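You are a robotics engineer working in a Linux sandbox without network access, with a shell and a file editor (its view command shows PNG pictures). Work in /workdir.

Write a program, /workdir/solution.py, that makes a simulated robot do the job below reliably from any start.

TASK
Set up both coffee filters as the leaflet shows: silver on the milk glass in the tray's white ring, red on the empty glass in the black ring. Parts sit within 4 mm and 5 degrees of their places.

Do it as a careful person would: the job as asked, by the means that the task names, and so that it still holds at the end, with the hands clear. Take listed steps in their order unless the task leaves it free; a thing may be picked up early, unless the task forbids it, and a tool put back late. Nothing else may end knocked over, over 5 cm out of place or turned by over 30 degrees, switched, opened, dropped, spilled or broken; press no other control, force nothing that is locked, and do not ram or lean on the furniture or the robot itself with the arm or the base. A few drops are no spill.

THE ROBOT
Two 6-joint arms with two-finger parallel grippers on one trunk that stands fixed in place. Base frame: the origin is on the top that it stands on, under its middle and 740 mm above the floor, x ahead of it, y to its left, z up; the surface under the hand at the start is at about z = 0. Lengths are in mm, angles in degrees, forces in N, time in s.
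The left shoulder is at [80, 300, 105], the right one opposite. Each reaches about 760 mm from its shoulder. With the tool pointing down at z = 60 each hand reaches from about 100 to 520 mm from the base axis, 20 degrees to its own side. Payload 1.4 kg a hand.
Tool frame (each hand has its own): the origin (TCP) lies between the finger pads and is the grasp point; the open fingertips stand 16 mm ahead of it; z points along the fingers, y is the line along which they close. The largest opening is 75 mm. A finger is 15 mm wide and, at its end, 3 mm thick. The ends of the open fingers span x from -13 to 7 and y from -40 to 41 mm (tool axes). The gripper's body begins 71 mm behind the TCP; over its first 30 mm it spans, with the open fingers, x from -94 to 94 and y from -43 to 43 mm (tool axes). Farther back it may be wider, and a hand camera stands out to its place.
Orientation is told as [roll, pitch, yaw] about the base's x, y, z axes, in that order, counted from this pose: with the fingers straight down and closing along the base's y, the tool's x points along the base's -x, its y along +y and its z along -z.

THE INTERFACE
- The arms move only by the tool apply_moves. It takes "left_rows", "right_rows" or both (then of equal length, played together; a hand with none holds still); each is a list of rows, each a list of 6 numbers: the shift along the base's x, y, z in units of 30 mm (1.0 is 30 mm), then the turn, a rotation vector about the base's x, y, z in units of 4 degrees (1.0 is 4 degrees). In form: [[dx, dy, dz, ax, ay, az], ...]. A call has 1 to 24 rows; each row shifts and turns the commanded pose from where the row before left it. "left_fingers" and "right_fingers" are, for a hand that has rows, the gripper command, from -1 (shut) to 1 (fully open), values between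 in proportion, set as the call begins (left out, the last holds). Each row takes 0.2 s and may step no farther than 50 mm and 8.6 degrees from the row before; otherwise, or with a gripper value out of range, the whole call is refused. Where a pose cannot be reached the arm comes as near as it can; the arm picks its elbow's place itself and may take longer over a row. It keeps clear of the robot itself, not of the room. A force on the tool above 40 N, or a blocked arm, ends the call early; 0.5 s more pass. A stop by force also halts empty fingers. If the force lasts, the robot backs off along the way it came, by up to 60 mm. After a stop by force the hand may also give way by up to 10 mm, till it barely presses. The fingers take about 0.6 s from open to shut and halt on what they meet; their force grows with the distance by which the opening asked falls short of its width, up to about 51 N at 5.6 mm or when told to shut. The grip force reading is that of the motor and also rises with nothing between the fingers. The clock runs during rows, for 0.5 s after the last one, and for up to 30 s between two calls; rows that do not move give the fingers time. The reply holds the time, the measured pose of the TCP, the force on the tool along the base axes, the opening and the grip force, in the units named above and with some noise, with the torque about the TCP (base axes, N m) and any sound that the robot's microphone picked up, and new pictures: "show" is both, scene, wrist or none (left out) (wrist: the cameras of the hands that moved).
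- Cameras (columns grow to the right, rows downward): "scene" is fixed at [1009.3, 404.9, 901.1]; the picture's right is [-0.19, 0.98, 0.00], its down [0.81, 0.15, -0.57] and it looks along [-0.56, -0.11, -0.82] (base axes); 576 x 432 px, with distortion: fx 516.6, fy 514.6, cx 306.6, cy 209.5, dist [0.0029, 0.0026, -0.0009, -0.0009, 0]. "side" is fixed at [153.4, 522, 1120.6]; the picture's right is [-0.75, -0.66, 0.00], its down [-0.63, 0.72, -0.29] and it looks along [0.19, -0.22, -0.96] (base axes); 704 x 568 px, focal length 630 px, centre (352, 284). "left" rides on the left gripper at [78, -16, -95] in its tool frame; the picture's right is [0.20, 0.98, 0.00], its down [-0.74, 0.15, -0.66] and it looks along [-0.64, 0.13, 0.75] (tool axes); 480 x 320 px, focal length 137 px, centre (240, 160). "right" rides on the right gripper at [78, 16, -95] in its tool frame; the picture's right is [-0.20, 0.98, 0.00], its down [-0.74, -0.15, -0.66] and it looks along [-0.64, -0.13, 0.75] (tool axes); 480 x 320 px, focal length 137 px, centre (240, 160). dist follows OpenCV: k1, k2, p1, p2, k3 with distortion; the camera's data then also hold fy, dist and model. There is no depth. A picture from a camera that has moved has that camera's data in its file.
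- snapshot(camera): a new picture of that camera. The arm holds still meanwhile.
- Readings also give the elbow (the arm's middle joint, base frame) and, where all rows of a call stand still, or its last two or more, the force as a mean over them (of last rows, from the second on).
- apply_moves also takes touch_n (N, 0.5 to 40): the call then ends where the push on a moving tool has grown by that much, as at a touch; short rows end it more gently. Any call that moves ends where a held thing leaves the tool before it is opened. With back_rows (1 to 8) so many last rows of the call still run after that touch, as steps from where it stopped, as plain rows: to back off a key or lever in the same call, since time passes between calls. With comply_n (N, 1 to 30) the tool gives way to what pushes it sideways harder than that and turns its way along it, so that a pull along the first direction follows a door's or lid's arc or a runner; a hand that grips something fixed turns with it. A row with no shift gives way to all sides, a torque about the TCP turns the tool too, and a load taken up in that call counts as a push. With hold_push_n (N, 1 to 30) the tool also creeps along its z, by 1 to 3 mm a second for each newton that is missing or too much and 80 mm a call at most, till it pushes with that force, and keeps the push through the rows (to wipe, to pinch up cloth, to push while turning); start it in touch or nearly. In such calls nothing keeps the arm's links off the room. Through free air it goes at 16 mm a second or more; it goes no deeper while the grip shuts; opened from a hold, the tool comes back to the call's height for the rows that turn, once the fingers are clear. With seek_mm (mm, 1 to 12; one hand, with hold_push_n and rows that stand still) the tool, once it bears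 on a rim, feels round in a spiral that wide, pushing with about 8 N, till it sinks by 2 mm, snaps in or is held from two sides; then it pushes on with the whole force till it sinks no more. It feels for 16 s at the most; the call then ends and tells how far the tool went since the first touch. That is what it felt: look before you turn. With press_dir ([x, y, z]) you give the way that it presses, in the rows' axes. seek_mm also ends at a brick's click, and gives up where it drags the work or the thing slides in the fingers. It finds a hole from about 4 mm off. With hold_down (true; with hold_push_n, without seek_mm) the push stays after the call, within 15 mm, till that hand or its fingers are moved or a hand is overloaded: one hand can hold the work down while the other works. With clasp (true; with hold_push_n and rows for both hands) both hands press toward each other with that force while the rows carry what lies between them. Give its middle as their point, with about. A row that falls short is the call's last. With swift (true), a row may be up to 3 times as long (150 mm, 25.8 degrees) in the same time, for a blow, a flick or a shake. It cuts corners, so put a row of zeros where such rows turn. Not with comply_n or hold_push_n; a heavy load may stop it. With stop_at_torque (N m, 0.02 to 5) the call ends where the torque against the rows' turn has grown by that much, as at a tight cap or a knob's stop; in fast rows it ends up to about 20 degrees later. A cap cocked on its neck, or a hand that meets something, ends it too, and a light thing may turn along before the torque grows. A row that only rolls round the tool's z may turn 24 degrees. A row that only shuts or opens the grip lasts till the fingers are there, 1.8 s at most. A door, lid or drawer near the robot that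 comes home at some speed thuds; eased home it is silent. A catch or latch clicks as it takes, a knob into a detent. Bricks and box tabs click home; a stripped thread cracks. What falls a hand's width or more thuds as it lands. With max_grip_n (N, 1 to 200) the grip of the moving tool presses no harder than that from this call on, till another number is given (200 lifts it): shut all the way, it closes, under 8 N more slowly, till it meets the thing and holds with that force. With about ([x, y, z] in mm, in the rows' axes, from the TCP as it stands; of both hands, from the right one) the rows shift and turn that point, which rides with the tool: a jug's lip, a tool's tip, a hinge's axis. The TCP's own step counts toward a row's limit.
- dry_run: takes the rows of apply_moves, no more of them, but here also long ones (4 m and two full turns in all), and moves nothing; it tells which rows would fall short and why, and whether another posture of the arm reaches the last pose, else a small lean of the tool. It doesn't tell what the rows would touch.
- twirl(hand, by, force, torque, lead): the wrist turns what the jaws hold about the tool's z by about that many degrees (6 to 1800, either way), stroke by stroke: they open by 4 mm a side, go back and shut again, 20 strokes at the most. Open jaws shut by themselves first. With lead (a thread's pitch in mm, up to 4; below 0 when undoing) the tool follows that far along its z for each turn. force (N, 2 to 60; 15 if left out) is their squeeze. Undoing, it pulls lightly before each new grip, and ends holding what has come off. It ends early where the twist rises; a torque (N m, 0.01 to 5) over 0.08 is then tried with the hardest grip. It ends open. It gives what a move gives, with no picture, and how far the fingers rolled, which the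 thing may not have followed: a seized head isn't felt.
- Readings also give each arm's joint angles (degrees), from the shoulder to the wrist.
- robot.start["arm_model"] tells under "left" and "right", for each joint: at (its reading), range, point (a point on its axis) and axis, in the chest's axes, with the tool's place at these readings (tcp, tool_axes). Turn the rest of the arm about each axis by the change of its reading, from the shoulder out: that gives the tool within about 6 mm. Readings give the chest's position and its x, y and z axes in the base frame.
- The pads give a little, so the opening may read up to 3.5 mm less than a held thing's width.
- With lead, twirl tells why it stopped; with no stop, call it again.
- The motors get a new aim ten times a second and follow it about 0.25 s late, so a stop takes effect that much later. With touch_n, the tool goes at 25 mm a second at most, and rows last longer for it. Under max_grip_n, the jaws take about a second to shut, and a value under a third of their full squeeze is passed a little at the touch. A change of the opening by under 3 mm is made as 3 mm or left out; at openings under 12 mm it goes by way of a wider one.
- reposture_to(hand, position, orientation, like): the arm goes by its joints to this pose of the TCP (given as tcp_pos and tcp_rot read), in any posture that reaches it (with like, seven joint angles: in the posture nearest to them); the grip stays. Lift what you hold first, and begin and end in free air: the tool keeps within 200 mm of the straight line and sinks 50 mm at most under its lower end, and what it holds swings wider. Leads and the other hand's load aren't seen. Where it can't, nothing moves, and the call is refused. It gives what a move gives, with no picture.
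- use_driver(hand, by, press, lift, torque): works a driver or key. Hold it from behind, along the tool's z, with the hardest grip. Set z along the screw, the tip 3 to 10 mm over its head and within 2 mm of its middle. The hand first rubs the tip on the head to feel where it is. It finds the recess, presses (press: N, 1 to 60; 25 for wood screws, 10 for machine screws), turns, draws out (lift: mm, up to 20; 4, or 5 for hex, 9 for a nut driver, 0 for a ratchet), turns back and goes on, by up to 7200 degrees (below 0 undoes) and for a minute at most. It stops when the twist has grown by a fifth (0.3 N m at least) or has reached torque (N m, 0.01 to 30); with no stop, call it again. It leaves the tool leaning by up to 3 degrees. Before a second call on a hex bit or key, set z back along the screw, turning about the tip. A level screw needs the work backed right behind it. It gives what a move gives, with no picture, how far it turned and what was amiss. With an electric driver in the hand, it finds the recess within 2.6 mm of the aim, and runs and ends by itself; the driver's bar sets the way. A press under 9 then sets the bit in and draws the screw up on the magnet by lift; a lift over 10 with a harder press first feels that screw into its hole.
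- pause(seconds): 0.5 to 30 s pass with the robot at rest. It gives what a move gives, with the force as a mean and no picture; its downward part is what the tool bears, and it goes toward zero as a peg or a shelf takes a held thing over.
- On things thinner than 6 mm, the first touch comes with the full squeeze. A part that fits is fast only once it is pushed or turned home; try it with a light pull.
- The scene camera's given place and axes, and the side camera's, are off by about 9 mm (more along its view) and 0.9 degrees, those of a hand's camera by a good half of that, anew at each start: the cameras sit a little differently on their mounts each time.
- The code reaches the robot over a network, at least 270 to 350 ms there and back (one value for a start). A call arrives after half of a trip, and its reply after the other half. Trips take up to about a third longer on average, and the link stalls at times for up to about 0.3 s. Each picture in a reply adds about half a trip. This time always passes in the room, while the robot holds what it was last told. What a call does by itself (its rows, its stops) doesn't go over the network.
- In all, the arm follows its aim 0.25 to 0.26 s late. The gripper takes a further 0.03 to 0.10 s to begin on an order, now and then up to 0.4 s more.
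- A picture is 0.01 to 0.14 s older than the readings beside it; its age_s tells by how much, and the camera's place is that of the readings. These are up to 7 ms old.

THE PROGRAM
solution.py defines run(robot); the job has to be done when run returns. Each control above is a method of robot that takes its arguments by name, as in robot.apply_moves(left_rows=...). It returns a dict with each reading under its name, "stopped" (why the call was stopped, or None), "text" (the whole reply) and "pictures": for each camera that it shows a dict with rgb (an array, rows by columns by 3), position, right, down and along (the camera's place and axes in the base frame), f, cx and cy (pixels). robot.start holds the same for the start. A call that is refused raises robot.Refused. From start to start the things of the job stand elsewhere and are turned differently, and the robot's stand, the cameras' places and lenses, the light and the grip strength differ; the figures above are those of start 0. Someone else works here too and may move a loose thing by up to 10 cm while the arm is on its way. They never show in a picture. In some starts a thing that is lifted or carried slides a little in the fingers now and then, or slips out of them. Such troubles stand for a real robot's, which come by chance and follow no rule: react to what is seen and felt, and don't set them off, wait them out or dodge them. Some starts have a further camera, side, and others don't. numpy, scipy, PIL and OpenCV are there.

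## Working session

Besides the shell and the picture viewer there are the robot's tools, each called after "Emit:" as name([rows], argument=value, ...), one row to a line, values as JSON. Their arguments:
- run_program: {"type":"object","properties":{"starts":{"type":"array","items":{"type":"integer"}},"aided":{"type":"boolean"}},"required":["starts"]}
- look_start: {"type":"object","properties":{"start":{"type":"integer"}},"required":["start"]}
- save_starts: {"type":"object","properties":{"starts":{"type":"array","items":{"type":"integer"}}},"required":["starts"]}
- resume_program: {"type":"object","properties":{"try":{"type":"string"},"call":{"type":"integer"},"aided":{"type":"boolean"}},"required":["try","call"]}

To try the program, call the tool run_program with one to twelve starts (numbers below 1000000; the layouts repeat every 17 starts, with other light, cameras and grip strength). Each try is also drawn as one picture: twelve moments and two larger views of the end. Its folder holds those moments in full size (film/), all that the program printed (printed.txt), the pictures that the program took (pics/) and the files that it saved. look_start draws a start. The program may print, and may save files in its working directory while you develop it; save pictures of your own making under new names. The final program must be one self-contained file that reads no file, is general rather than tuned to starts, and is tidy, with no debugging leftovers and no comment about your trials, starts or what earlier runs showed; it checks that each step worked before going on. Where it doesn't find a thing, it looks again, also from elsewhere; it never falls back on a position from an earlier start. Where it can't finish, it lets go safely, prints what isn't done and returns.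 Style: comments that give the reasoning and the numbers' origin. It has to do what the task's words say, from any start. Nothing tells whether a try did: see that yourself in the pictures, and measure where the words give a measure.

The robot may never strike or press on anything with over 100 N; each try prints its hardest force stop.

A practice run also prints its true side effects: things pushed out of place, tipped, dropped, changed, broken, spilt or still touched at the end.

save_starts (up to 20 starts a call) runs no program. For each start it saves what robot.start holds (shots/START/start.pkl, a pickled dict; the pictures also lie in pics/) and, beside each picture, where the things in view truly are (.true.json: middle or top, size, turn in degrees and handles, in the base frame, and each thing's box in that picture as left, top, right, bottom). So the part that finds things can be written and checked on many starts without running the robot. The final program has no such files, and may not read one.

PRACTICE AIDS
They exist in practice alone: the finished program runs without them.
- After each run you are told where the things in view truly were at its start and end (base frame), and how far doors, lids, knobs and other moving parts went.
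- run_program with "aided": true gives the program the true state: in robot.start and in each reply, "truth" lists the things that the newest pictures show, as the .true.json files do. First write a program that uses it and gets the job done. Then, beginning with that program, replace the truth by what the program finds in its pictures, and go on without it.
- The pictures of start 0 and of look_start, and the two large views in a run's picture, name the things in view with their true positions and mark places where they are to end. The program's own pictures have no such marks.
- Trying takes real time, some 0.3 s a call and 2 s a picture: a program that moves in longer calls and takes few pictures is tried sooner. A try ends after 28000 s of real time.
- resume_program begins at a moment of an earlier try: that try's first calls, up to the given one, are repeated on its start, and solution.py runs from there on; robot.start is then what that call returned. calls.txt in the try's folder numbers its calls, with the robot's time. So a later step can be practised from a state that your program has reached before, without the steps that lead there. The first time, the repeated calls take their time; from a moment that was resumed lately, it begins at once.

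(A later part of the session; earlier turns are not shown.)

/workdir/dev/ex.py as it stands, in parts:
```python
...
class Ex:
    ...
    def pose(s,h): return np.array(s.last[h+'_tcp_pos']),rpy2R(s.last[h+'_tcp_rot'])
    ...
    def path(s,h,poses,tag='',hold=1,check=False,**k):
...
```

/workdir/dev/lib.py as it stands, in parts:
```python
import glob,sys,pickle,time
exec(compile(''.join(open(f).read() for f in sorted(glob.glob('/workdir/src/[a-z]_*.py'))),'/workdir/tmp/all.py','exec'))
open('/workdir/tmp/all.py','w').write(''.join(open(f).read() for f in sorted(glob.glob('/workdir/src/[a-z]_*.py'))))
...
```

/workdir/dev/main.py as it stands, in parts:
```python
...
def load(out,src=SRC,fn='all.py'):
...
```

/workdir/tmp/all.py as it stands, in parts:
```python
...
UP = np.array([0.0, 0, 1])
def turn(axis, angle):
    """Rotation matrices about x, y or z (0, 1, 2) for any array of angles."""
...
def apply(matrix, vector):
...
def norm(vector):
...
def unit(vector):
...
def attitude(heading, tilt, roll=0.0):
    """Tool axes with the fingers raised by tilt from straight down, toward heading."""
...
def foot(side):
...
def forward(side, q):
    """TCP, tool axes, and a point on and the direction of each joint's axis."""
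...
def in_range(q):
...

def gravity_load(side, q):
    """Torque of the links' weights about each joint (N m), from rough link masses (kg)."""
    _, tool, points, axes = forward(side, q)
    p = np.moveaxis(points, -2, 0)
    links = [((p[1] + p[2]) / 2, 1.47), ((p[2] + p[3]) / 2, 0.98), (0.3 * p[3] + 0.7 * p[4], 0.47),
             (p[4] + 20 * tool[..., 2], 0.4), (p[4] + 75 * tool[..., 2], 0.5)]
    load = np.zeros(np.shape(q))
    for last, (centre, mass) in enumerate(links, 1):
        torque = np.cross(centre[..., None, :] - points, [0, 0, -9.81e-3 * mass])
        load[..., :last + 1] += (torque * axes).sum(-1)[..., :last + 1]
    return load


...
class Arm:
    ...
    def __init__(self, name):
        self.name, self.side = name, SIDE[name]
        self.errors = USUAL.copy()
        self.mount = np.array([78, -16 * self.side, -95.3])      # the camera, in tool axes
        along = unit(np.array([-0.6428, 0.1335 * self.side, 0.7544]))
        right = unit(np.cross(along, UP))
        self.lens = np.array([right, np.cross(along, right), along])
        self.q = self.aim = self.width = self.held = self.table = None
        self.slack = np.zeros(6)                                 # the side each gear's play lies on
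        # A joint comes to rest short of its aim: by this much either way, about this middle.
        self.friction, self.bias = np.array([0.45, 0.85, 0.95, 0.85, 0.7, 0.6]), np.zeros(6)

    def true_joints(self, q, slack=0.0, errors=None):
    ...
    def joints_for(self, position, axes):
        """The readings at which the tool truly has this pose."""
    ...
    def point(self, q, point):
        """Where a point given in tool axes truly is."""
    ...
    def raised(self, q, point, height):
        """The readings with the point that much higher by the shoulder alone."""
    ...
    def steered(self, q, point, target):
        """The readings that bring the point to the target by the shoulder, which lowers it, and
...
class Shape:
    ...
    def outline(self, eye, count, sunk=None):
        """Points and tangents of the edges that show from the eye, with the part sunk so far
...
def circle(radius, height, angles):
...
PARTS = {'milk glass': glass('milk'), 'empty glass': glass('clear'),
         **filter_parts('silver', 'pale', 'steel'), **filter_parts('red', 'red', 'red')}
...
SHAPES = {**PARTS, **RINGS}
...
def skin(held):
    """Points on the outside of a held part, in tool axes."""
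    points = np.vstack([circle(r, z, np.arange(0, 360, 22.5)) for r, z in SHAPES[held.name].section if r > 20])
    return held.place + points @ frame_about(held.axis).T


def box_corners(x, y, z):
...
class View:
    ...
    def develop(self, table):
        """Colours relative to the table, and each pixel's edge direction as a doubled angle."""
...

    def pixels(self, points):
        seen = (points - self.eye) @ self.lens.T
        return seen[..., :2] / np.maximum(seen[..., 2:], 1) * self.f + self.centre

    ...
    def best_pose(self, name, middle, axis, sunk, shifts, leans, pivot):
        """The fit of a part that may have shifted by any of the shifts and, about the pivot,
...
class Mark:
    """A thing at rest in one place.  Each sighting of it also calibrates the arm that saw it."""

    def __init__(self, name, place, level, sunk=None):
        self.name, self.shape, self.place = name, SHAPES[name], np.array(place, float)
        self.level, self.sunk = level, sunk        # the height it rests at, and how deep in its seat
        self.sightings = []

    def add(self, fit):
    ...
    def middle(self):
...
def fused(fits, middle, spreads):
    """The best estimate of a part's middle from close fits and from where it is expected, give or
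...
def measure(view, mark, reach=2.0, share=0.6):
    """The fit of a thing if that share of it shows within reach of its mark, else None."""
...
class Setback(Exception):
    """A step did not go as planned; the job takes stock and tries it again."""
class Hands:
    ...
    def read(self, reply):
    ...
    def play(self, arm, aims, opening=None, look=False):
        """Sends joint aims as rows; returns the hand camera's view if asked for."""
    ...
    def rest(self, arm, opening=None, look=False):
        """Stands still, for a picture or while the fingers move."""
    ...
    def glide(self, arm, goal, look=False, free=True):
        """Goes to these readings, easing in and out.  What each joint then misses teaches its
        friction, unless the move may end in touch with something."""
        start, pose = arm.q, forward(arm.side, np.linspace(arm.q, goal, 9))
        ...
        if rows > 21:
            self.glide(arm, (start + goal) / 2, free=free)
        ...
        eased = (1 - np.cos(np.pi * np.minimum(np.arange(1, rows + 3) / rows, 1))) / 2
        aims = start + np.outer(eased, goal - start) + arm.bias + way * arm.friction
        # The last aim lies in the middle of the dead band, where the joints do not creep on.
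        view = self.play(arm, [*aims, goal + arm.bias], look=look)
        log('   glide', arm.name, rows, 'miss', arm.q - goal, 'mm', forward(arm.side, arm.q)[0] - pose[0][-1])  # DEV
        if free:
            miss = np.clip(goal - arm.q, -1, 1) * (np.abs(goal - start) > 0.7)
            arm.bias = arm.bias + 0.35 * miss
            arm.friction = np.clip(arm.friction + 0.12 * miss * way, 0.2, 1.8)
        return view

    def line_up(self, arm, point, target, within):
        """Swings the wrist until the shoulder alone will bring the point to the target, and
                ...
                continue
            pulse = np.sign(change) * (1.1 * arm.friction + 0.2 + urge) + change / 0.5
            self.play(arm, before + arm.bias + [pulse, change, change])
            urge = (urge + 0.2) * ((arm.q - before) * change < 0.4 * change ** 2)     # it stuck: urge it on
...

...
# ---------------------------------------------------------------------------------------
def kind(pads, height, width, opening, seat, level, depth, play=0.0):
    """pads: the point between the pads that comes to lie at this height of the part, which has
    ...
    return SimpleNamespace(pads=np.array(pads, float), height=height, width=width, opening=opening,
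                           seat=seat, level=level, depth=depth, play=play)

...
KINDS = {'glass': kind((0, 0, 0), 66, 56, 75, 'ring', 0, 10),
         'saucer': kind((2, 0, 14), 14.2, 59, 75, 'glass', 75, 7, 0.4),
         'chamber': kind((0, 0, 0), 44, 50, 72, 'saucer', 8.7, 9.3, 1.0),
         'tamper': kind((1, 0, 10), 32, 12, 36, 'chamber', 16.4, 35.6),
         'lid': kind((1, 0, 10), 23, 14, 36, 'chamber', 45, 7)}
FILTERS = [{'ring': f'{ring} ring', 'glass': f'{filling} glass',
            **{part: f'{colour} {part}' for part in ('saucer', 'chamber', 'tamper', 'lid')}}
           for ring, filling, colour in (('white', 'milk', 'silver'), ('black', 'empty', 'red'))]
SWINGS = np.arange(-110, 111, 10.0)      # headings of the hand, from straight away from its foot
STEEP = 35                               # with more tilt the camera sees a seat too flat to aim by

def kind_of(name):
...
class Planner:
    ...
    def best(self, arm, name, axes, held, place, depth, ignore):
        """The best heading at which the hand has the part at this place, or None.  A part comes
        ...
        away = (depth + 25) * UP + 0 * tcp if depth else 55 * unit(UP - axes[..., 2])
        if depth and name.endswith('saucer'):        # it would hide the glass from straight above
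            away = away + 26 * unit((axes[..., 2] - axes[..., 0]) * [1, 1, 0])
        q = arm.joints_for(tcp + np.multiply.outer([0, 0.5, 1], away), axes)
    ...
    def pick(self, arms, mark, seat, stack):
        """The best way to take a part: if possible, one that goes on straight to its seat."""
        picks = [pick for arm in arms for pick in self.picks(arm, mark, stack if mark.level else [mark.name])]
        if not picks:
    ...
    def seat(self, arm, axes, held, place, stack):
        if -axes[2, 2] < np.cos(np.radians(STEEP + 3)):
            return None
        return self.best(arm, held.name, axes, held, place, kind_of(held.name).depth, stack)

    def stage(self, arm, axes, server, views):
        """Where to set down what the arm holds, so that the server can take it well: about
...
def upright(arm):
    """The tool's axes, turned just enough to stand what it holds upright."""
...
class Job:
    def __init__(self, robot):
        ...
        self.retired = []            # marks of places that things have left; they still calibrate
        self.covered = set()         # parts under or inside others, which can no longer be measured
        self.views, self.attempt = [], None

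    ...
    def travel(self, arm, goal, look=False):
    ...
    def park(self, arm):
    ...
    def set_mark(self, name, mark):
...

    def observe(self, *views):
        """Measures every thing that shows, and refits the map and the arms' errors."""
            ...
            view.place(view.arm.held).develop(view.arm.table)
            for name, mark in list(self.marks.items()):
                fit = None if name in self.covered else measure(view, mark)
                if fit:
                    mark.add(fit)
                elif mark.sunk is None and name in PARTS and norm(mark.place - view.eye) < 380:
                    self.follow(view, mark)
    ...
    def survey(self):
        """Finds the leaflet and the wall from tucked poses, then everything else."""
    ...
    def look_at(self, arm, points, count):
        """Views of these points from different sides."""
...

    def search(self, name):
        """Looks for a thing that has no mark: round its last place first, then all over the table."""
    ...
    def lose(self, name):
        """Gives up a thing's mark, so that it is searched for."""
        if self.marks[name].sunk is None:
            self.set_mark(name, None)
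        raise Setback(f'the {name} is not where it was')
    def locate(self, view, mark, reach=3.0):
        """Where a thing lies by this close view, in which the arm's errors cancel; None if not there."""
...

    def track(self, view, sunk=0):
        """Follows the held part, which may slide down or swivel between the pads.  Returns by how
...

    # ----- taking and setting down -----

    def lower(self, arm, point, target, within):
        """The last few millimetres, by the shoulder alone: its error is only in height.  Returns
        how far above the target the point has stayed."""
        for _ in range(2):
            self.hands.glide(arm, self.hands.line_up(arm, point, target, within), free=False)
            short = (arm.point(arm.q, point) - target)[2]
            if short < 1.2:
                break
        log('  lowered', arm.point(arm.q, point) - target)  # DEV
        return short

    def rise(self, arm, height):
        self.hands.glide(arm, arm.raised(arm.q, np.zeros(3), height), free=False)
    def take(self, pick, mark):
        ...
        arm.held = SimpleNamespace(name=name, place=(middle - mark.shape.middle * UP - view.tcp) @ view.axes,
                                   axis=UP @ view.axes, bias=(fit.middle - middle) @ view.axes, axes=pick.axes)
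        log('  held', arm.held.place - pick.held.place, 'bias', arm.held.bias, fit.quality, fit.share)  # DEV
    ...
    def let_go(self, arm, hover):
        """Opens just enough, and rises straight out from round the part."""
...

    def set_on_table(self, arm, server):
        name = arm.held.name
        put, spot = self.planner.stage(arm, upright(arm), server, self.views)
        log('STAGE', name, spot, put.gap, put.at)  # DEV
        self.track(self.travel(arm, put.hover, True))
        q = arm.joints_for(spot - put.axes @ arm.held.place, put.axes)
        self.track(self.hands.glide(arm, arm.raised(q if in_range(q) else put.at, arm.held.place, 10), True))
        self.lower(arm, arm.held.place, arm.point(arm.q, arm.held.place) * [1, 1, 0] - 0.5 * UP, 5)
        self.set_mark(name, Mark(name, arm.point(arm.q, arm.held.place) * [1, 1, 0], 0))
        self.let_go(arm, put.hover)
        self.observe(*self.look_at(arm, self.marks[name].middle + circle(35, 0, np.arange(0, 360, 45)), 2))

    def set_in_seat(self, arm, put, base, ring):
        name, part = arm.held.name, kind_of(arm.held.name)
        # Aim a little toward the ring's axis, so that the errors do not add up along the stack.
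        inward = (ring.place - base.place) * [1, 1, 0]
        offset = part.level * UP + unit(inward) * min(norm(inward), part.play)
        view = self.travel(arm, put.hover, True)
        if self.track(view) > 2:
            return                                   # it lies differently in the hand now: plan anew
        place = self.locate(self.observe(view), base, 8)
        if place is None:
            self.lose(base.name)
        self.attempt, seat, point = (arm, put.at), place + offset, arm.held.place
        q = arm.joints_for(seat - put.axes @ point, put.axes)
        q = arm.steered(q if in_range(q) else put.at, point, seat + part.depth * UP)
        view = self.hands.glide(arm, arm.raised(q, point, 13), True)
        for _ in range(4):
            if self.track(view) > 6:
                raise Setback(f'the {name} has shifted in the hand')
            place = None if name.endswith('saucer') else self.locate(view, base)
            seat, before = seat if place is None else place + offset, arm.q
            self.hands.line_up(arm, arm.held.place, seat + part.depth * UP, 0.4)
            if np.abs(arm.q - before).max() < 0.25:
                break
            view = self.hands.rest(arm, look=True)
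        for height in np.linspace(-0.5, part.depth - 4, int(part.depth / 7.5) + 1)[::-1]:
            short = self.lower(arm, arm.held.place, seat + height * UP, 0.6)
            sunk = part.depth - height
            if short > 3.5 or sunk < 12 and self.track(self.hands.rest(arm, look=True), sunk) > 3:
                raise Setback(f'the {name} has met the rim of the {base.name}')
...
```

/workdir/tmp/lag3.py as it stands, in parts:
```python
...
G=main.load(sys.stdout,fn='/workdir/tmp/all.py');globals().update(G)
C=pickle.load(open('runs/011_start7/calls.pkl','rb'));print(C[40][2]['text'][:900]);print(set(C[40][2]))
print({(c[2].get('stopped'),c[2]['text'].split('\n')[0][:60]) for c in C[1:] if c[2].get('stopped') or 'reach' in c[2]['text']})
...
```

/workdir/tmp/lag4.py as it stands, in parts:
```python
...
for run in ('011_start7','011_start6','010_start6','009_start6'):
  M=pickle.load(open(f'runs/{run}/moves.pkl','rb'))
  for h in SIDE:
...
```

View /workdir/tmp/m.png

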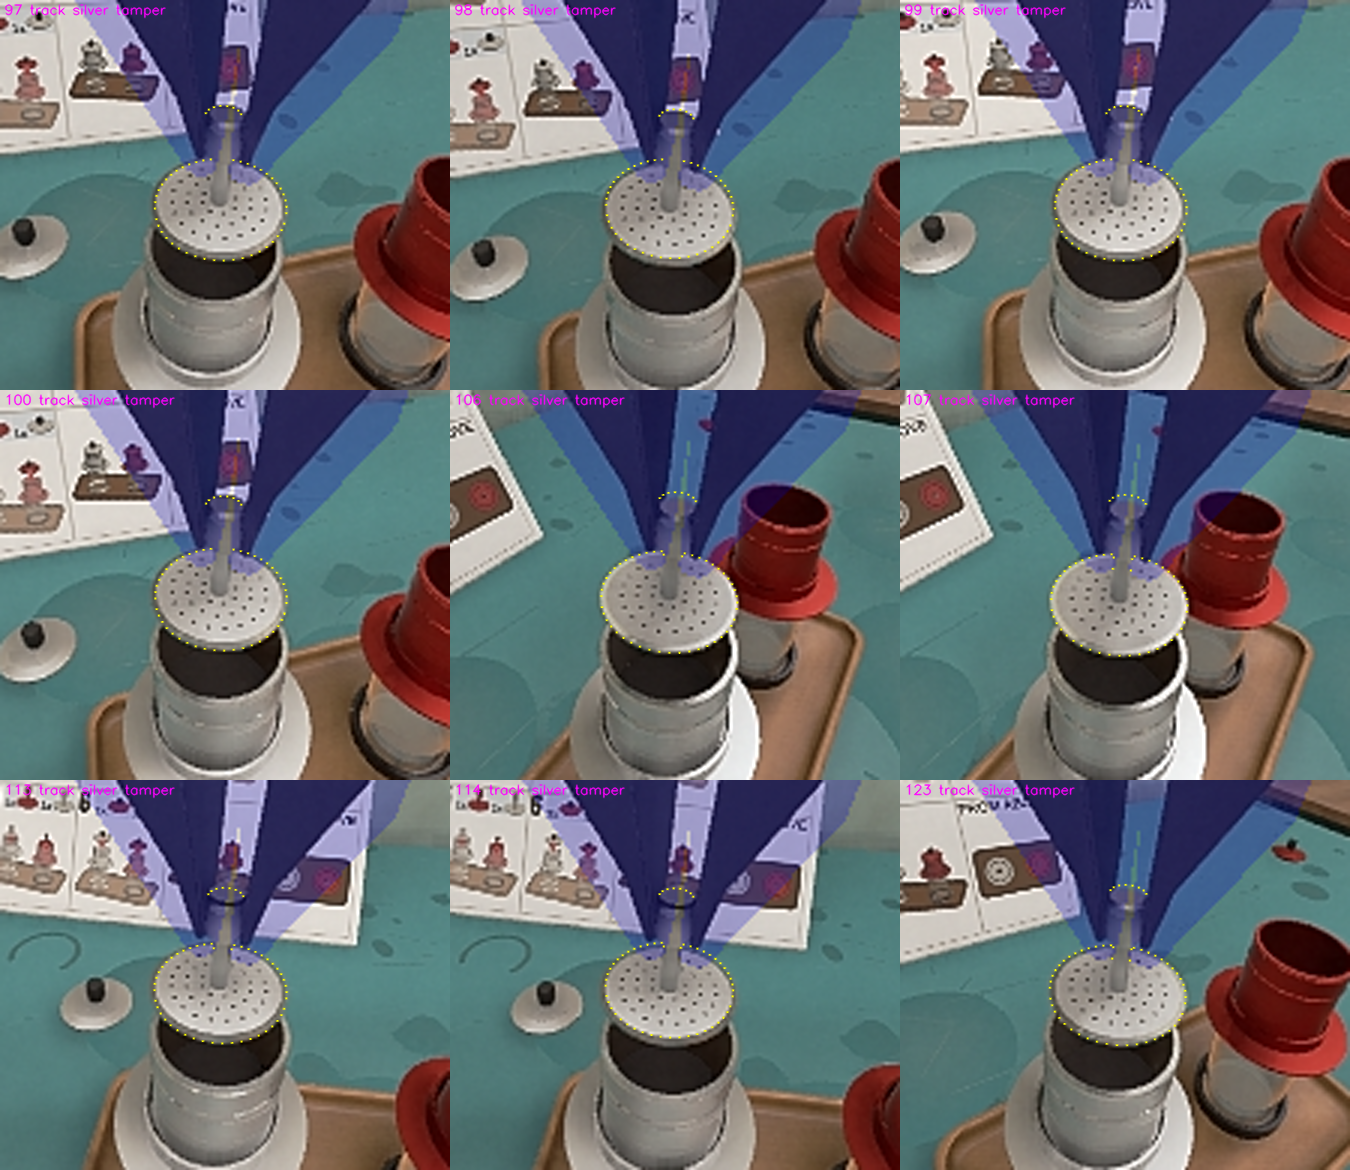

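```bash
cd /workdir; cat > tmp/z.py <<'E'
import pickle,cv2,numpy as np
ims=[]
for run,I in (('011_start6',[88,89,90,113]),('011_start7',None)):
    S=pickle.load(open(f'runs/{run}/shots.pkl','rb'))
    if I is None:
        I=[i for i,s in enumerate(S) if s[1]=='red tamper'][:4]+[i for i,s in enumerate(S) if s[1]=='silver tamper'][:4]
    for i in I:
        tag,n,rgb,mask,u=S[i];c=np.median(u,0).astype(int);im=rgb[c[1]-22:c[1]+42,c[0]-28:c[0]+28,::-1]
        ims.append(cv2.resize(im,None,fx=6,fy=6,interpolation=cv2.INTER_LANCZOS4)[::-1,::-1])
cv2.imwrite('tmp/m.png',np.vstack([np.hstack(ims[i:i+4]) for i in range(0,12,4)]))
E
python3 tmp/z.py
```

```text
(no output)
```

View /workdir/tmp/m.png

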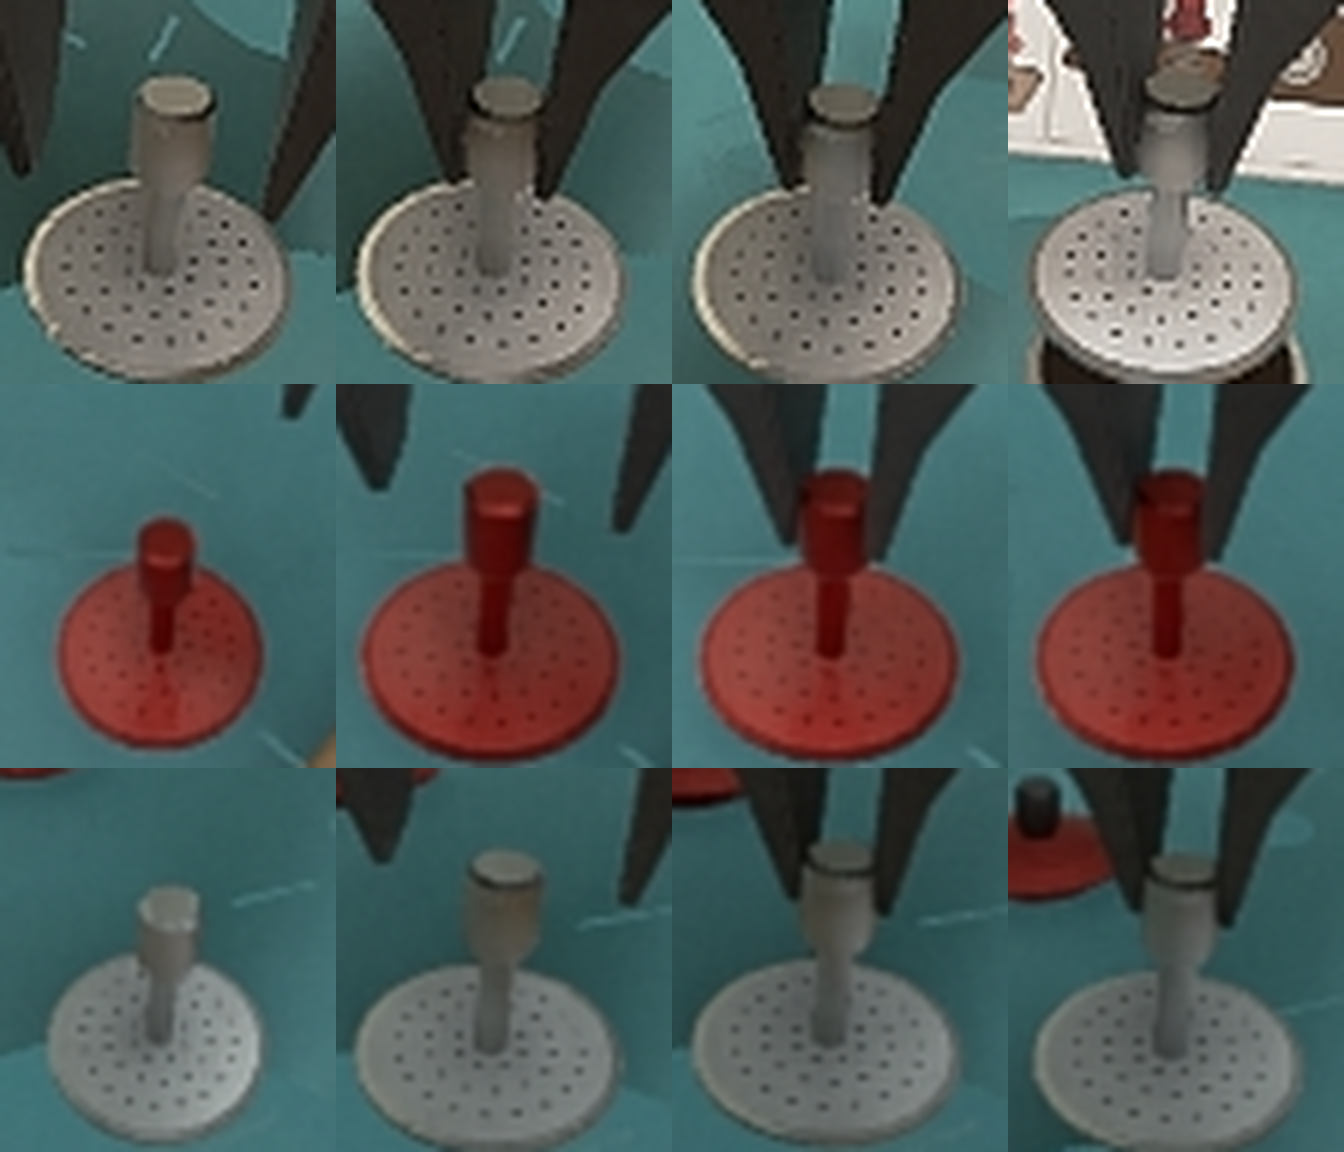

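```bash
cd /workdir; python3 - <<'E'
import re
def sub(f,a,b):
    s=open('src/'+f).read();assert s.count(a)==1,(f,a,s.count(a));open('src/'+f,'w').write(s.replace(a,b))
# friction
sub('a_kin.py','''def gravity_load(side, q):
    """Torque of the links' weights about each joint (N m), from rough link masses (kg)."""
    _, tool, points, axes = forward(side, q)''','''def gravity_load(side, q, payload=0.0):
    """Torque of the links' weights about each joint (N m), from rough link masses (kg)."""
    _, tool, points, axes = forward(side, q)''')
sub('a_kin.py','''(p[4] + 75 * tool[..., 2], 0.5)]''','''(p[4] + 75 * tool[..., 2], 0.5), (p[4] + 166 * tool[..., 2], payload)]''')
sub('a_kin.py','''        # A joint comes to rest short of its aim: by this much either way, about this middle.
        self.friction, self.bias = np.array([0.45, 0.85, 0.95, 0.85, 0.7, 0.6]), np.zeros(6)
''','''        # Friction and bias of the unloaded joints, in degrees; the moves made refine both.
        self.friction, self.bias, self.moves = np.array([0.56, 0.33, 0.4, 0.59, 0.68, 0.57]), np.zeros(6), np.zeros(6)

    def lag(self, q):
        """A joint comes to rest short of its aim: by so much either way, about this middle.
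        Its friction grows with its load, and it gives way to weight that the robot does not know of."""
        own = gravity_load(self.side, q)
        load = gravity_load(self.side, q, 0.2 if self.held and self.held.name.endswith('glass') else 0)
        return (self.friction + np.abs(load) * [0, 0.12, 0.12, 0.34, 0.32, 0],
                self.bias - own * [0, 0.02, 0.05, -0.1, 0, 0] - 0.7 * (load - own))
''')
sub('e_move.py','''        aims = start + np.outer(eased, goal - start) + arm.bias + way * arm.friction
        # The last aim lies in the middle of the dead band, where the joints do not creep on.
        view = self.play(arm, [*aims, goal + arm.bias], look=look)''','''        path = start + np.outer(eased, goal - start)
        friction, bias = arm.lag(path)
        # The last aim lies in the middle of the dead band, where the joints do not creep on.
        view = self.play(arm, [*(path + bias + way * friction), goal + bias[-1]], look=look)''')
sub('e_move.py','''            miss = np.clip(goal - arm.q, -1, 1) * (np.abs(goal - start) > 0.7)
            arm.bias = arm.bias + 0.35 * miss
            arm.friction = np.clip(arm.friction + 0.12 * miss * way, 0.2, 1.8)''','''            moved = np.abs(goal - start) > 1
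            arm.moves = arm.moves + moved
            lesson = np.clip(goal - arm.q, -0.6, 0.6) * moved * np.maximum(1 / (arm.moves + 6), 0.06)
            arm.bias, arm.friction = arm.bias + lesson, arm.friction + lesson * way''')
sub('e_move.py','''            pulse = np.sign(change) * (1.1 * arm.friction + 0.2 + urge) + change / 0.5
            self.play(arm, before + arm.bias + [pulse, change, change])''','''            friction, bias = arm.lag(before)
            pulse = np.sign(change) * (1.1 * friction + 0.2 + urge) + change / 0.5
            self.play(arm, before + bias + [pulse, change, change])''')
# canted entry
sub('f_plan.py','''def kind(pads, height, width, opening, seat, level, depth, play=0.0):''','''def kind(pads, height, width, opening, seat, level, depth, play=0.0, cant=0.0, short=0.0):''')
sub('f_plan.py','''seat=seat, level=level, depth=depth, play=play)''','''seat=seat, level=level, depth=depth, play=play, cant=cant, short=short)''')
sub('f_plan.py','''kind((1, 0, 10), 32, 12, 36, 'chamber', 16.4, 35.6)''','''kind((1, 0, 10), 34, 12, 36, 'chamber', 16.4, 35.6, cant=26, short=14)''')
sub('f_plan.py','''STEEP = 35 ''','''STEEP = 40 ''')
sub('f_plan.py','''        if depth and name.endswith('saucer'):        # it would hide the glass from straight above
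''','''        if depth and not name.endswith('glass'):     # from straight above, it would hide its seat
''')
sub('f_plan.py','''        if -axes[2, 2] < np.cos(np.radians(STEEP + 3)):
            return None
        return self.best(arm, held.name, axes, held, place, kind_of(held.name).depth, stack)''','''        """The same for setting a part, which is upright with these tool axes, in its seat."""
        part = kind_of(held.name)
        axes = axes @ turn(1, -part.cant)
        if -axes[2, 2] < np.cos(np.radians(STEEP + 3)):
            return None
        return self.best(arm, held.name, axes, held, place + part.short * UP, part.depth, stack)''')
E
python3 - <<'E'
import sys;sys.path.insert(0,'/workdir/dev')
import main
G=main.load(sys.stdout,fn='/workdir/tmp/all.py');globals().update(G)
print(attitude(0,10)@turn(1,-26),attitude(0,36))
E
```

```text
[[-0.81  0.    0.59]
 [ 0.    1.    0.  ]
 [-0.59  0.   -0.81]] [[-0.81  0.    0.59]
 [ 0.    1.    0.  ]
 [-0.59  0.   -0.81]]
```

```bash
cd /workdir; python3 - <<'E'
def sub(f,a,b):
    s=open('src/'+f).read();assert s.count(a)==1,(f,a,s.count(a));open('src/'+f,'w').write(s.replace(a,b))
def between(f,a,b,new):
    s=open('src/'+f).read();i=s.index(a);j=s.index(b,i) if b else len(s);open('src/'+f,'w').write(s[:i]+new+s[j:])
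sub('f_plan.py',"16.4, 35.6, cant=26","16.4, 32, cant=26")
sub('b_see.py','''    def pixels(self, points):''','''    def moved_since(self, earlier, held):
        """Whether the edges on a held part, which rides with the camera, have moved by a pixel."""
        on_part = self.place().open - self.place(held).open
        pattern = (earlier.edges * on_part[..., None])[4:-4, 4:-4]
        match = cv2.matchTemplate(self.edges, pattern, cv2.TM_CCORR)
        log('  match', np.array(np.unravel_index(match.argmax(), match.shape)) - 4, match[3:6, 4] / (pattern ** 2).sum())  # DEV
        return match.max() > match[4, 4]

    def pixels(self, points):''')
sub('c_map.py','''    def __init__(self, name, place, level, sunk=None):
        self.name, self.shape, self.place = name, SHAPES[name], np.array(place, float)
        self.level, self.sunk = level, sunk        # the height it rests at, and how deep in its seat
''','''    def __init__(self, name, place, level, seat=None, sunk=None):
        self.name, self.shape, self.place = name, SHAPES[name], np.array(place, float)
        self.level, self.seat, self.sunk = level, seat, sunk     # how high it rests, in what, and how deep
''')
sub('g_job.py','''        self.covered = set()         # parts under or inside others, which can no longer be measured
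''','')
sub('g_job.py','''    def observe(self, *views):''','''    def renew(self, mark):
        """Sets earlier sightings aside, for a thing that may have been nudged."""
        self.set_mark(mark.name, Mark(mark.name, mark.place, mark.level, mark.seat, mark.sunk))

    def hidden(self, mark):
        """Whether a thing is too far under or inside another one to be measured."""
        return any(mark.name == (other.name if other.name.endswith('tamper') else other.seat)
                   for other in self.marks.values() if other.seat)

    def observe(self, *views):''')
sub('g_job.py','''            for name, mark in list(self.marks.items()):
                fit = None if name in self.covered else measure(view, mark)
                if fit:
                    mark.add(fit)
                elif mark.sunk is None and name in PARTS and norm(mark.place - view.eye) < 380:''','''            for name, mark in list(self.marks.items()):
                fit = None if self.hidden(mark) else measure(view, mark)
                if fit:
                    mark.add(fit)
                elif not mark.seat and name in PARTS and norm(mark.place - view.eye) < 380:''')
sub('g_job.py','''    def search(self, name):''','''    def look_round(self, arm, mark):
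        return self.look_at(arm, mark.middle + circle(mark.shape.radius + 8, 0, np.arange(0, 360, 45)), 2)

    def search(self, name):''')
sub('g_job.py',"        if self.marks[name].sunk is None:\n","        if not self.marks[name].seat:\n")
between('g_job.py','    def track(self','    # ----- taking','''    def track(self, view):
        """Follows the held part, which may slide down or swivel between the pads.  Returns by how
        many mm it has changed its pose."""
        arm, held = view.arm, view.arm.held
        part, height = kind_of(held.name), SHAPES[held.name].middle
        if arm.width < 3:
            raise Setback(f'the {held.name} has slipped out')
        if not view.develop(arm.table).moved_since(held.view, held):
            return 0
        axis, bias, pads = view.axes @ held.axis, view.axes @ held.bias, view.tcp + view.axes @ part.pads
        middle, closing = view.tcp + view.axes @ held.place + height * axis, view.axes[:, 1]
        shifts = box_corners((-3, 0, 3), (-1, 0, 1), np.arange(-18, 9)) @ np.array([np.cross(closing, UP), closing, UP])
        fit = view.place().best_pose(held.name, middle + bias, axis, 0, shifts, np.outer(np.arange(-24, 25, 3), closing), pads)
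        SHOTS.append(('track', view, held.name, fit.place, fit.axis, view.open.copy()))  # DEV
        swivel, before = Rotation.align_vectors([fit.axis], [axis])[0], middle
        if fit.quality > 0.4 and swivel.magnitude() > np.radians(1.5 if part.width > 20 else 4):
            axis, middle = fit.axis, pads + swivel.apply(middle - pads)
        slide = norm(np.cross(fit.middle - bias - middle, unit(middle - view.eye)))
        if fit.quality > 0.4 and slide > 0.4:
            middle = fused([fit], middle + bias, np.array([0.25, 0.25, 2]) * slide) - bias
        change = norm(middle - before) + 25 * norm(axis - view.axes @ held.axis)
        log('  track', held.name, 'w', arm.width, (fit.middle - bias - before) @ view.lens.T, 'lean', swivel.as_rotvec(degrees=True) @ view.axes, fit.quality, fit.share, '->', middle - before if change > 0.01 else 0)  # DEV
        held.place, held.axis = (middle - height * axis - view.tcp) @ view.axes, axis @ view.axes
        held.view = view.place(held)
        return change

''')
between('g_job.py','    def lower(self','    def rise','''    def lower(self, arm, point, target, within):
        """The last few millimetres, by the shoulder alone: its error is only in height.  Returns
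        how far above the target the point has stayed."""
        for urge in (0, 0.15):                       # the shoulder does not stir for very small steps
            self.hands.glide(arm, self.hands.line_up(arm, point, target, within) + urge * np.eye(6)[1], free=False)
            short = (arm.point(arm.q, point) - target)[2]
            if short < 1.5:
                break
        log('  lowered', arm.point(arm.q, point) - target)  # DEV
        return short

''')
sub('g_job.py',"bias=(fit.middle - middle) @ view.axes, axes=pick.axes)","bias=(fit.middle - middle) @ view.axes, view=view, sure=True)")
between('g_job.py','    def set_on_table(self',None,'''    def set_on_table(self, arm, server):
        name = arm.held.name
        put, spot = self.planner.stage(arm, upright(arm), server, self.views)
        log('STAGE', name, spot, put.gap, put.at)  # DEV
        self.track(self.travel(arm, put.hover, True))
        q = arm.joints_for(spot - put.axes @ arm.held.place, put.axes)
        self.track(self.hands.glide(arm, arm.raised(q if in_range(q) else put.at, arm.held.place, 10), True))
        self.lower(arm, arm.held.place, arm.point(arm.q, arm.held.place) * [1, 1, 0] - 0.5 * UP, 5)
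        self.set_mark(name, Mark(name, arm.point(arm.q, arm.held.place) * [1, 1, 0], 0))
        self.let_go(arm, put.hover)
        self.observe(*self.look_round(arm, self.marks[name]))

    def set_in_seat(self, arm, put, base, ring):
        held, part = arm.held, kind_of(arm.held.name)
        view = self.travel(arm, put.hover, True)
        if self.track(view) > 2:
            return                                   # it lies differently in the hand now: plan anew
        place = self.locate(self.observe(view), base, 8)
        if place is None:
            self.lose(base.name)
        # Aim a little toward the ring's axis, so that the errors do not add up along the stack.
        inward = (ring.place - base.place) * [1, 1, 0]
        seat = place + (part.level + part.short) * UP + unit(inward) * min(norm(inward), part.play)
        self.attempt, entry = (arm, put.at), seat + part.depth * UP
        q = arm.joints_for(seat - put.axes @ held.place, put.axes)
        q = arm.steered(q if in_range(q) else put.at, held.place, entry)
        self.hands.glide(arm, arm.raised(q, held.place, 11))
        self.hands.line_up(arm, held.place, entry, 0.5)
        view = self.hands.rest(arm, look=True)
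        SHOTS.append(('entry', view, base.name, place, UP, view.open.copy()))  # DEV
        if self.track(view) > 6:
            raise Setback(f'the {held.name} has shifted in the hand')
        for height in np.linspace(-0.5, part.depth - 4, int(part.depth / 7.5) + 1)[::-1]:
            short = self.lower(arm, held.place, seat + height * UP, 0.5)
            if short > 3.5 or arm.width < 3:
                held.sure = False
                self.renew(base)
                view = self.hands.rest(arm, look=True)  # DEV
                SHOTS.append(('blocked', view, base.name, place, UP, view.open.copy()))  # DEV
                raise Setback(f'the {held.name} has not gone into the {base.name}')
        view = self.hands.rest(arm, look=True)  # DEV
        SHOTS.append(('down', view, base.name, place, UP, view.open.copy()))  # DEV
        level = base.level + part.level
        self.set_mark(held.name, Mark(held.name, seat * [1, 1, 0] + level * UP, level, base.name, min(part.depth, 20)))
        self.let_go(arm, put.hover)

    def inspect(self, arm, mark, base, ring):
        """Whether a part sits in its seat, by views from several sides."""
        views = self.look_round(arm, mark)
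        leans, fits = box_corners(*[np.arange(-12, 13, 4)] * 2, [0]), []
        for view in views:
            across = unit(np.cross(mark.middle - view.eye, UP))
            shifts = box_corners(np.arange(-6, 7), [0], np.arange(-6, 14)) @ np.array([across, across, UP])
            fit = view.best_pose(mark.name, mark.middle, UP, mark.sunk, shifts, leans, mark.middle)
            SHOTS.append(('inspect', view, mark.name, fit.place, fit.axis, view.open.copy()))  # DEV
            log('  inspect', fit.middle - mark.middle, np.degrees(fit.axis[:2]), fit.quality, fit.share)  # DEV
            if fit.quality > 0.45 and fit.share > 0.5:
                fits.append(fit)
        place = fused(fits, mark.middle, (5, 5, 3)) - mark.shape.middle * UP
        lean = np.degrees(norm(np.mean([fit.axis[:2] for fit in fits], axis=0))) if fits else 90
        log('PLACED', mark.name, 'base', place - base.place, 'ring', place - ring.place, 'high', place[2] - mark.level, 'lean', lean, len(fits))  # DEV
        mark.place = place
        self.renew(base if mark.name.endswith('tamper') else mark)
        self.observe(*views)
        return True

    def mount(self, parts, step):
        """Brings one part into its seat.  Each pass does the one thing that the state calls for."""
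        name, part = parts[step], KINDS[step]
        for _ in range(20):
            self.attempt = None
            holder = next((arm for arm in self.arms if arm.held), None)
            mark, base, ring = (self.marks.get(key) for key in (name, parts[part.seat], parts['ring']))
            server = min(self.arms, key=lambda arm: norm(base.place - foot(arm.side))) if base else holder
            stack = ['tray'] + [other.name for other in map(self.marks.get, parts.values()) if other and other.seat]
            try:
                if holder:
                    put = base and holder.held.sure and self.planner.seat(holder, upright(holder), holder.held, base.place + part.level * UP, stack)
                    if put:
                        self.set_in_seat(holder, put, base, ring)
                        if not holder.held and self.inspect(holder, self.marks[name], base, ring):
                            return True
                    else:
                        self.set_on_table(holder, server)
                elif not base or not mark:
                    self.search(name if base else parts[part.seat])
                else:
                    if len(base.sightings) < 2:
                        self.observe(*self.look_round(server, base))
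                    pick = self.planner.pick(self.arms, mark, base.place + part.level * UP, stack)
                    log('MOUNT', name, self.hands.time, pick.arm.name, 'tilt', pick.tilt, pick.roll, 'gap', pick.gap, pick.cost, pick.at)  # DEV
                    self.take(pick, mark)
            except Setback as setback:
                print(f'{name}: {setback}')
                log('SETBACK', name, self.hands.time, setback)  # DEV
                self.recover()
        return False

    def recover(self):
        """Draws the hand back out of whatever it was doing."""
        if self.attempt:
            self.planner.failures.append(self.attempt)
            self.rise(self.attempt[0], 40)
        for arm in self.arms:
            if arm.held and arm.width < 3:
                self.retired.append(Mark(arm.held.name, arm.point(arm.q, arm.held.place), 0))
                arm.held = None


def run(robot):
    job = Job(robot)
    job = HOOK(job, 'start')  # DEV
    if not job.views:  # DEV
        job.survey()
    for step in KINDS:
        for parts in FILTERS:
            if HOOK(job, parts[step]) is None: continue  # DEV
            if not job.mount(parts, step):
                print('not done:', parts[step])
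                return
    HOOK(job, 'end')  # DEV
    for arm in job.arms:
        job.park(arm)
''')
sub('f_plan.py',"stack if mark.level else [mark.name]","stack if mark.seat else [mark.name]")
E
cat > dev/main.py <<'E'
"""dev entry: runs src sections with logging, records all calls, saves checkpoints.
resume: write 'RUN tag' into /workdir/tmp/resume (consumed only when robot.start time > 0)"""
import glob,pickle,time,traceback,sys,types,os,copyreg
SRC=''.join(open(f).read() for f in sorted(glob.glob('/workdir/src/[a-z]_*.py')))
def load(out,src=SRC,fn='all.py'):
    import numpy as np
    np.set_printoptions(precision=2,suppress=True,linewidth=250,legacy='1.25')
    def log(*a): print(*[round(float(x),2) if isinstance(x,(float,np.floating)) else x for x in a],file=out,flush=True)
    m=sys.modules['sol']=types.ModuleType('sol');G=m.__dict__
    G.update(log=log,MOVES=[],SHOTS=[],HOOK=lambda job,tag:job);open(fn,'w').write(src);exec(compile(src,fn,'exec'),G)
    G['View'].__getstate__=lambda s:{k:v for k,v in s.__dict__.items() if k not in('tint','image','edges','open')}
    G['Hands'].__getstate__=lambda s:{k:v for k,v in s.__dict__.items() if k!='robot'}
    G['Mark'].__getstate__=lambda s:{k:v for k,v in s.__dict__.items() if k!='shape'}
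    def mark(s,d): s.__dict__.update(d);s.shape=G['SHAPES'][s.name]
    G['Mark'].__setstate__=mark
    return G
def restore(run,tag):
    n,job=pickle.load(open(glob.glob(f'/workdir/runs/{run}*')[0]+f'/ck_{tag}.pkl','rb'))
    for v in job.views:v.place().develop(v.arm.table)
    return job
class Rec:
    def __init__(s,r): s._r=r;s.start=r.start;s.Refused=r.Refused;s.calls=[('start',{},r.start)];s.before=0
    def __getattr__(s,n):
        def f(**k):
            r=getattr(s._r,n)(**k);s.calls.append((n,k,r));return r
        return f
def dump(G):
    pickle.dump(G['MOVES'],open('moves.pkl','wb'))
    S=[];W=[]
    for tag,v,n,place,axis,mask in G['SHOTS']:
        F=G['frame_about'](axis);P,_=G['SHAPES'][n].outline((v.eye-place)@F,48)
        S.append((tag,n,v.rgb,mask>.5,v.pixels(place+P@F.T)));W.append((tag,v,n,place,axis))
    pickle.dump(S,open('shots.pkl','wb'));pickle.dump(W,open('views.pkl','wb'))
def run(robot):
    out=open('out.txt','w');G=load(out);r=Rec(robot);t=time.process_time();wait=[None]
    def hook(job,tag):
        tag=tag.replace(' ','_')
        if tag=='start':
            if robot.start['time_s']>0:
                run,wait[0]=open('/workdir/tmp/resume').read().split()[:2];job=restore(run,wait[0]);job.hands.robot=r
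                if os.path.exists('/workdir/tmp/patch.py'):exec(open('/workdir/tmp/patch.py').read(),dict(G,job=job))
            return job
        if wait[0] not in(None,tag):return None
        wait[0]=None;pickle.dump((len(r.calls)-1,job),open(f'ck_{tag}.pkl','wb'));G['log']('CK',tag,'call',len(r.calls)-1);return job
    G['HOOK']=hook
    try: G['run'](r)
    except Exception: traceback.print_exc(file=out);print(traceback.format_exc()[-400:])
    finally:
        print('cpu',time.process_time()-t,file=out,flush=True);pickle.dump(r.calls,open('calls.pkl','wb'));dump(G)
E
cat solution.py; python3 -c "
import sys;sys.path.insert(0,'dev');import main;main.load(sys.stdout,fn='tmp/all.py')"; df -h /workdir | tail -1; du -sh runs/011_start7
```

```text
import sys; sys.path.insert(0,'/workdir/dev')
from main import run
/dev/vda        252G  4.5G   77G   6% /
189M	runs/011_start7
```

Emit:
run_program(starts=[7,9], aided=true)

```text
start 7: the program ran to its end; ended at 1286 s after 464 calls; force stops 0; side effects: none; picture: runs/012_start7/film.png
truly, at the start (base frame, mm): coffee tray middle [256.0, 165.0, 10.0], turned -100.0 degrees; milk glass middle [378.0, -67.0, 41.0], turned -105.0 degrees; silver filter saucer middle [96.0, 491.0, 9.0], turned 70.0 degrees; silver filter chamber middle [328.0, 426.0, 26.0], turned 16.0 degrees; silver filter tamper middle [195.0, -224.0, 19.0], turned 96.0 degrees; silver filter lid middle [411.0, 262.0, 16.0], turned -93.0 degrees; empty glass middle [416.0, 155.0, 41.0], turned -77.0 degrees; red filter saucer middle [214.0, -83.0, 9.0], turned -56.0 degrees; red filter chamber middle [491.0, -284.0, 26.0], turned 26.0 degrees; red filter tamper middle [177.0, 377.0, 19.0], turned -14.0 degrees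; red filter lid middle [286.0, -306.0, 16.0], turned -106.0 degrees; leaflet middle [618.0, 235.0, 133.0], turned -87.0 degrees
truly, at the end (base frame, mm): coffee tray middle [256.0, 165.0, 10.0], turned -100.0 degrees; milk glass middle [266.0, 225.0, 50.0], turned -75.0 degrees; silver filter saucer middle [266.0, 226.0, 93.0], turned -30.0 degrees; silver filter chamber middle [266.0, 225.0, 119.0], turned -21.0 degrees; silver filter tamper middle [265.0, 225.0, 128.0], turned -114.0 degrees; silver filter lid middle [265.0, 226.0, 154.0], turned -87.0 degrees; empty glass middle [247.0, 102.0, 50.0], turned -102.0 degrees; red filter saucer middle [246.0, 102.0, 93.0], turned -35.0 degrees; red filter chamber middle [245.0, 102.0, 119.0], turned 80.0 degrees; red filter tamper middle [244.0, 102.0, 128.0], turned -129.0 degrees; red filter lid middle [244.0, 102.0, 154.0], turned -53.0 degrees

start 9: the program ran to its end; ended at 1063 s after 377 calls; force stops 0; side effects: none; picture: runs/012_start9/film.png
truly, at the start (base frame, mm): coffee tray middle [345.0, -255.0, 10.0], turned 107.0 degrees; milk glass middle [129.0, -417.0, 41.0], turned -75.0 degrees; silver filter saucer middle [242.0, -43.0, 9.0], turned -78.0 degrees; silver filter chamber middle [475.0, -4.0, 26.0], turned 84.0 degrees; silver filter tamper middle [138.0, -105.0, 19.0], turned -114.0 degrees; silver filter lid middle [234.0, 290.0, 16.0], turned -176.0 degrees; empty glass middle [421.0, 294.0, 41.0], turned 15.0 degrees; red filter saucer middle [255.0, -631.0, 9.0], turned -18.0 degrees; red filter chamber middle [274.0, -502.0, 26.0], turned -168.0 degrees; red filter tamper middle [91.0, 144.0, 19.0], turned -76.0 degrees; red filter lid middle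 [397.0, -478.0, 16.0], turned -37.0 degrees; leaflet middle [645.0, -60.0, 133.0], turned -91.0 degrees
truly, at the end (base frame, mm): coffee tray middle [345.0, -255.0, 10.0], turned 107.0 degrees; milk glass middle [363.0, -314.0, 50.0], turned 24.0 degrees; silver filter saucer middle [364.0, -314.0, 93.0], turned -136.0 degrees; silver filter chamber middle [364.0, -315.0, 119.0], turned 46.0 degrees; silver filter tamper middle [365.0, -315.0, 128.0], turned 174.0 degrees; silver filter lid middle [364.0, -315.0, 154.0], turned 108.0 degrees; empty glass middle [327.0, -195.0, 50.0], turned -47.0 degrees; red filter saucer middle [326.0, -195.0, 93.0], turned 63.0 degrees; red filter chamber middle [325.0, -195.0, 119.0], turned -104.0 degrees; red filter tamper middle [326.0, -195.0, 128.0], turned -57.0 degrees; red filter lid middle [325.0, -196.0, 154.0], turned 12.0 degrees
```

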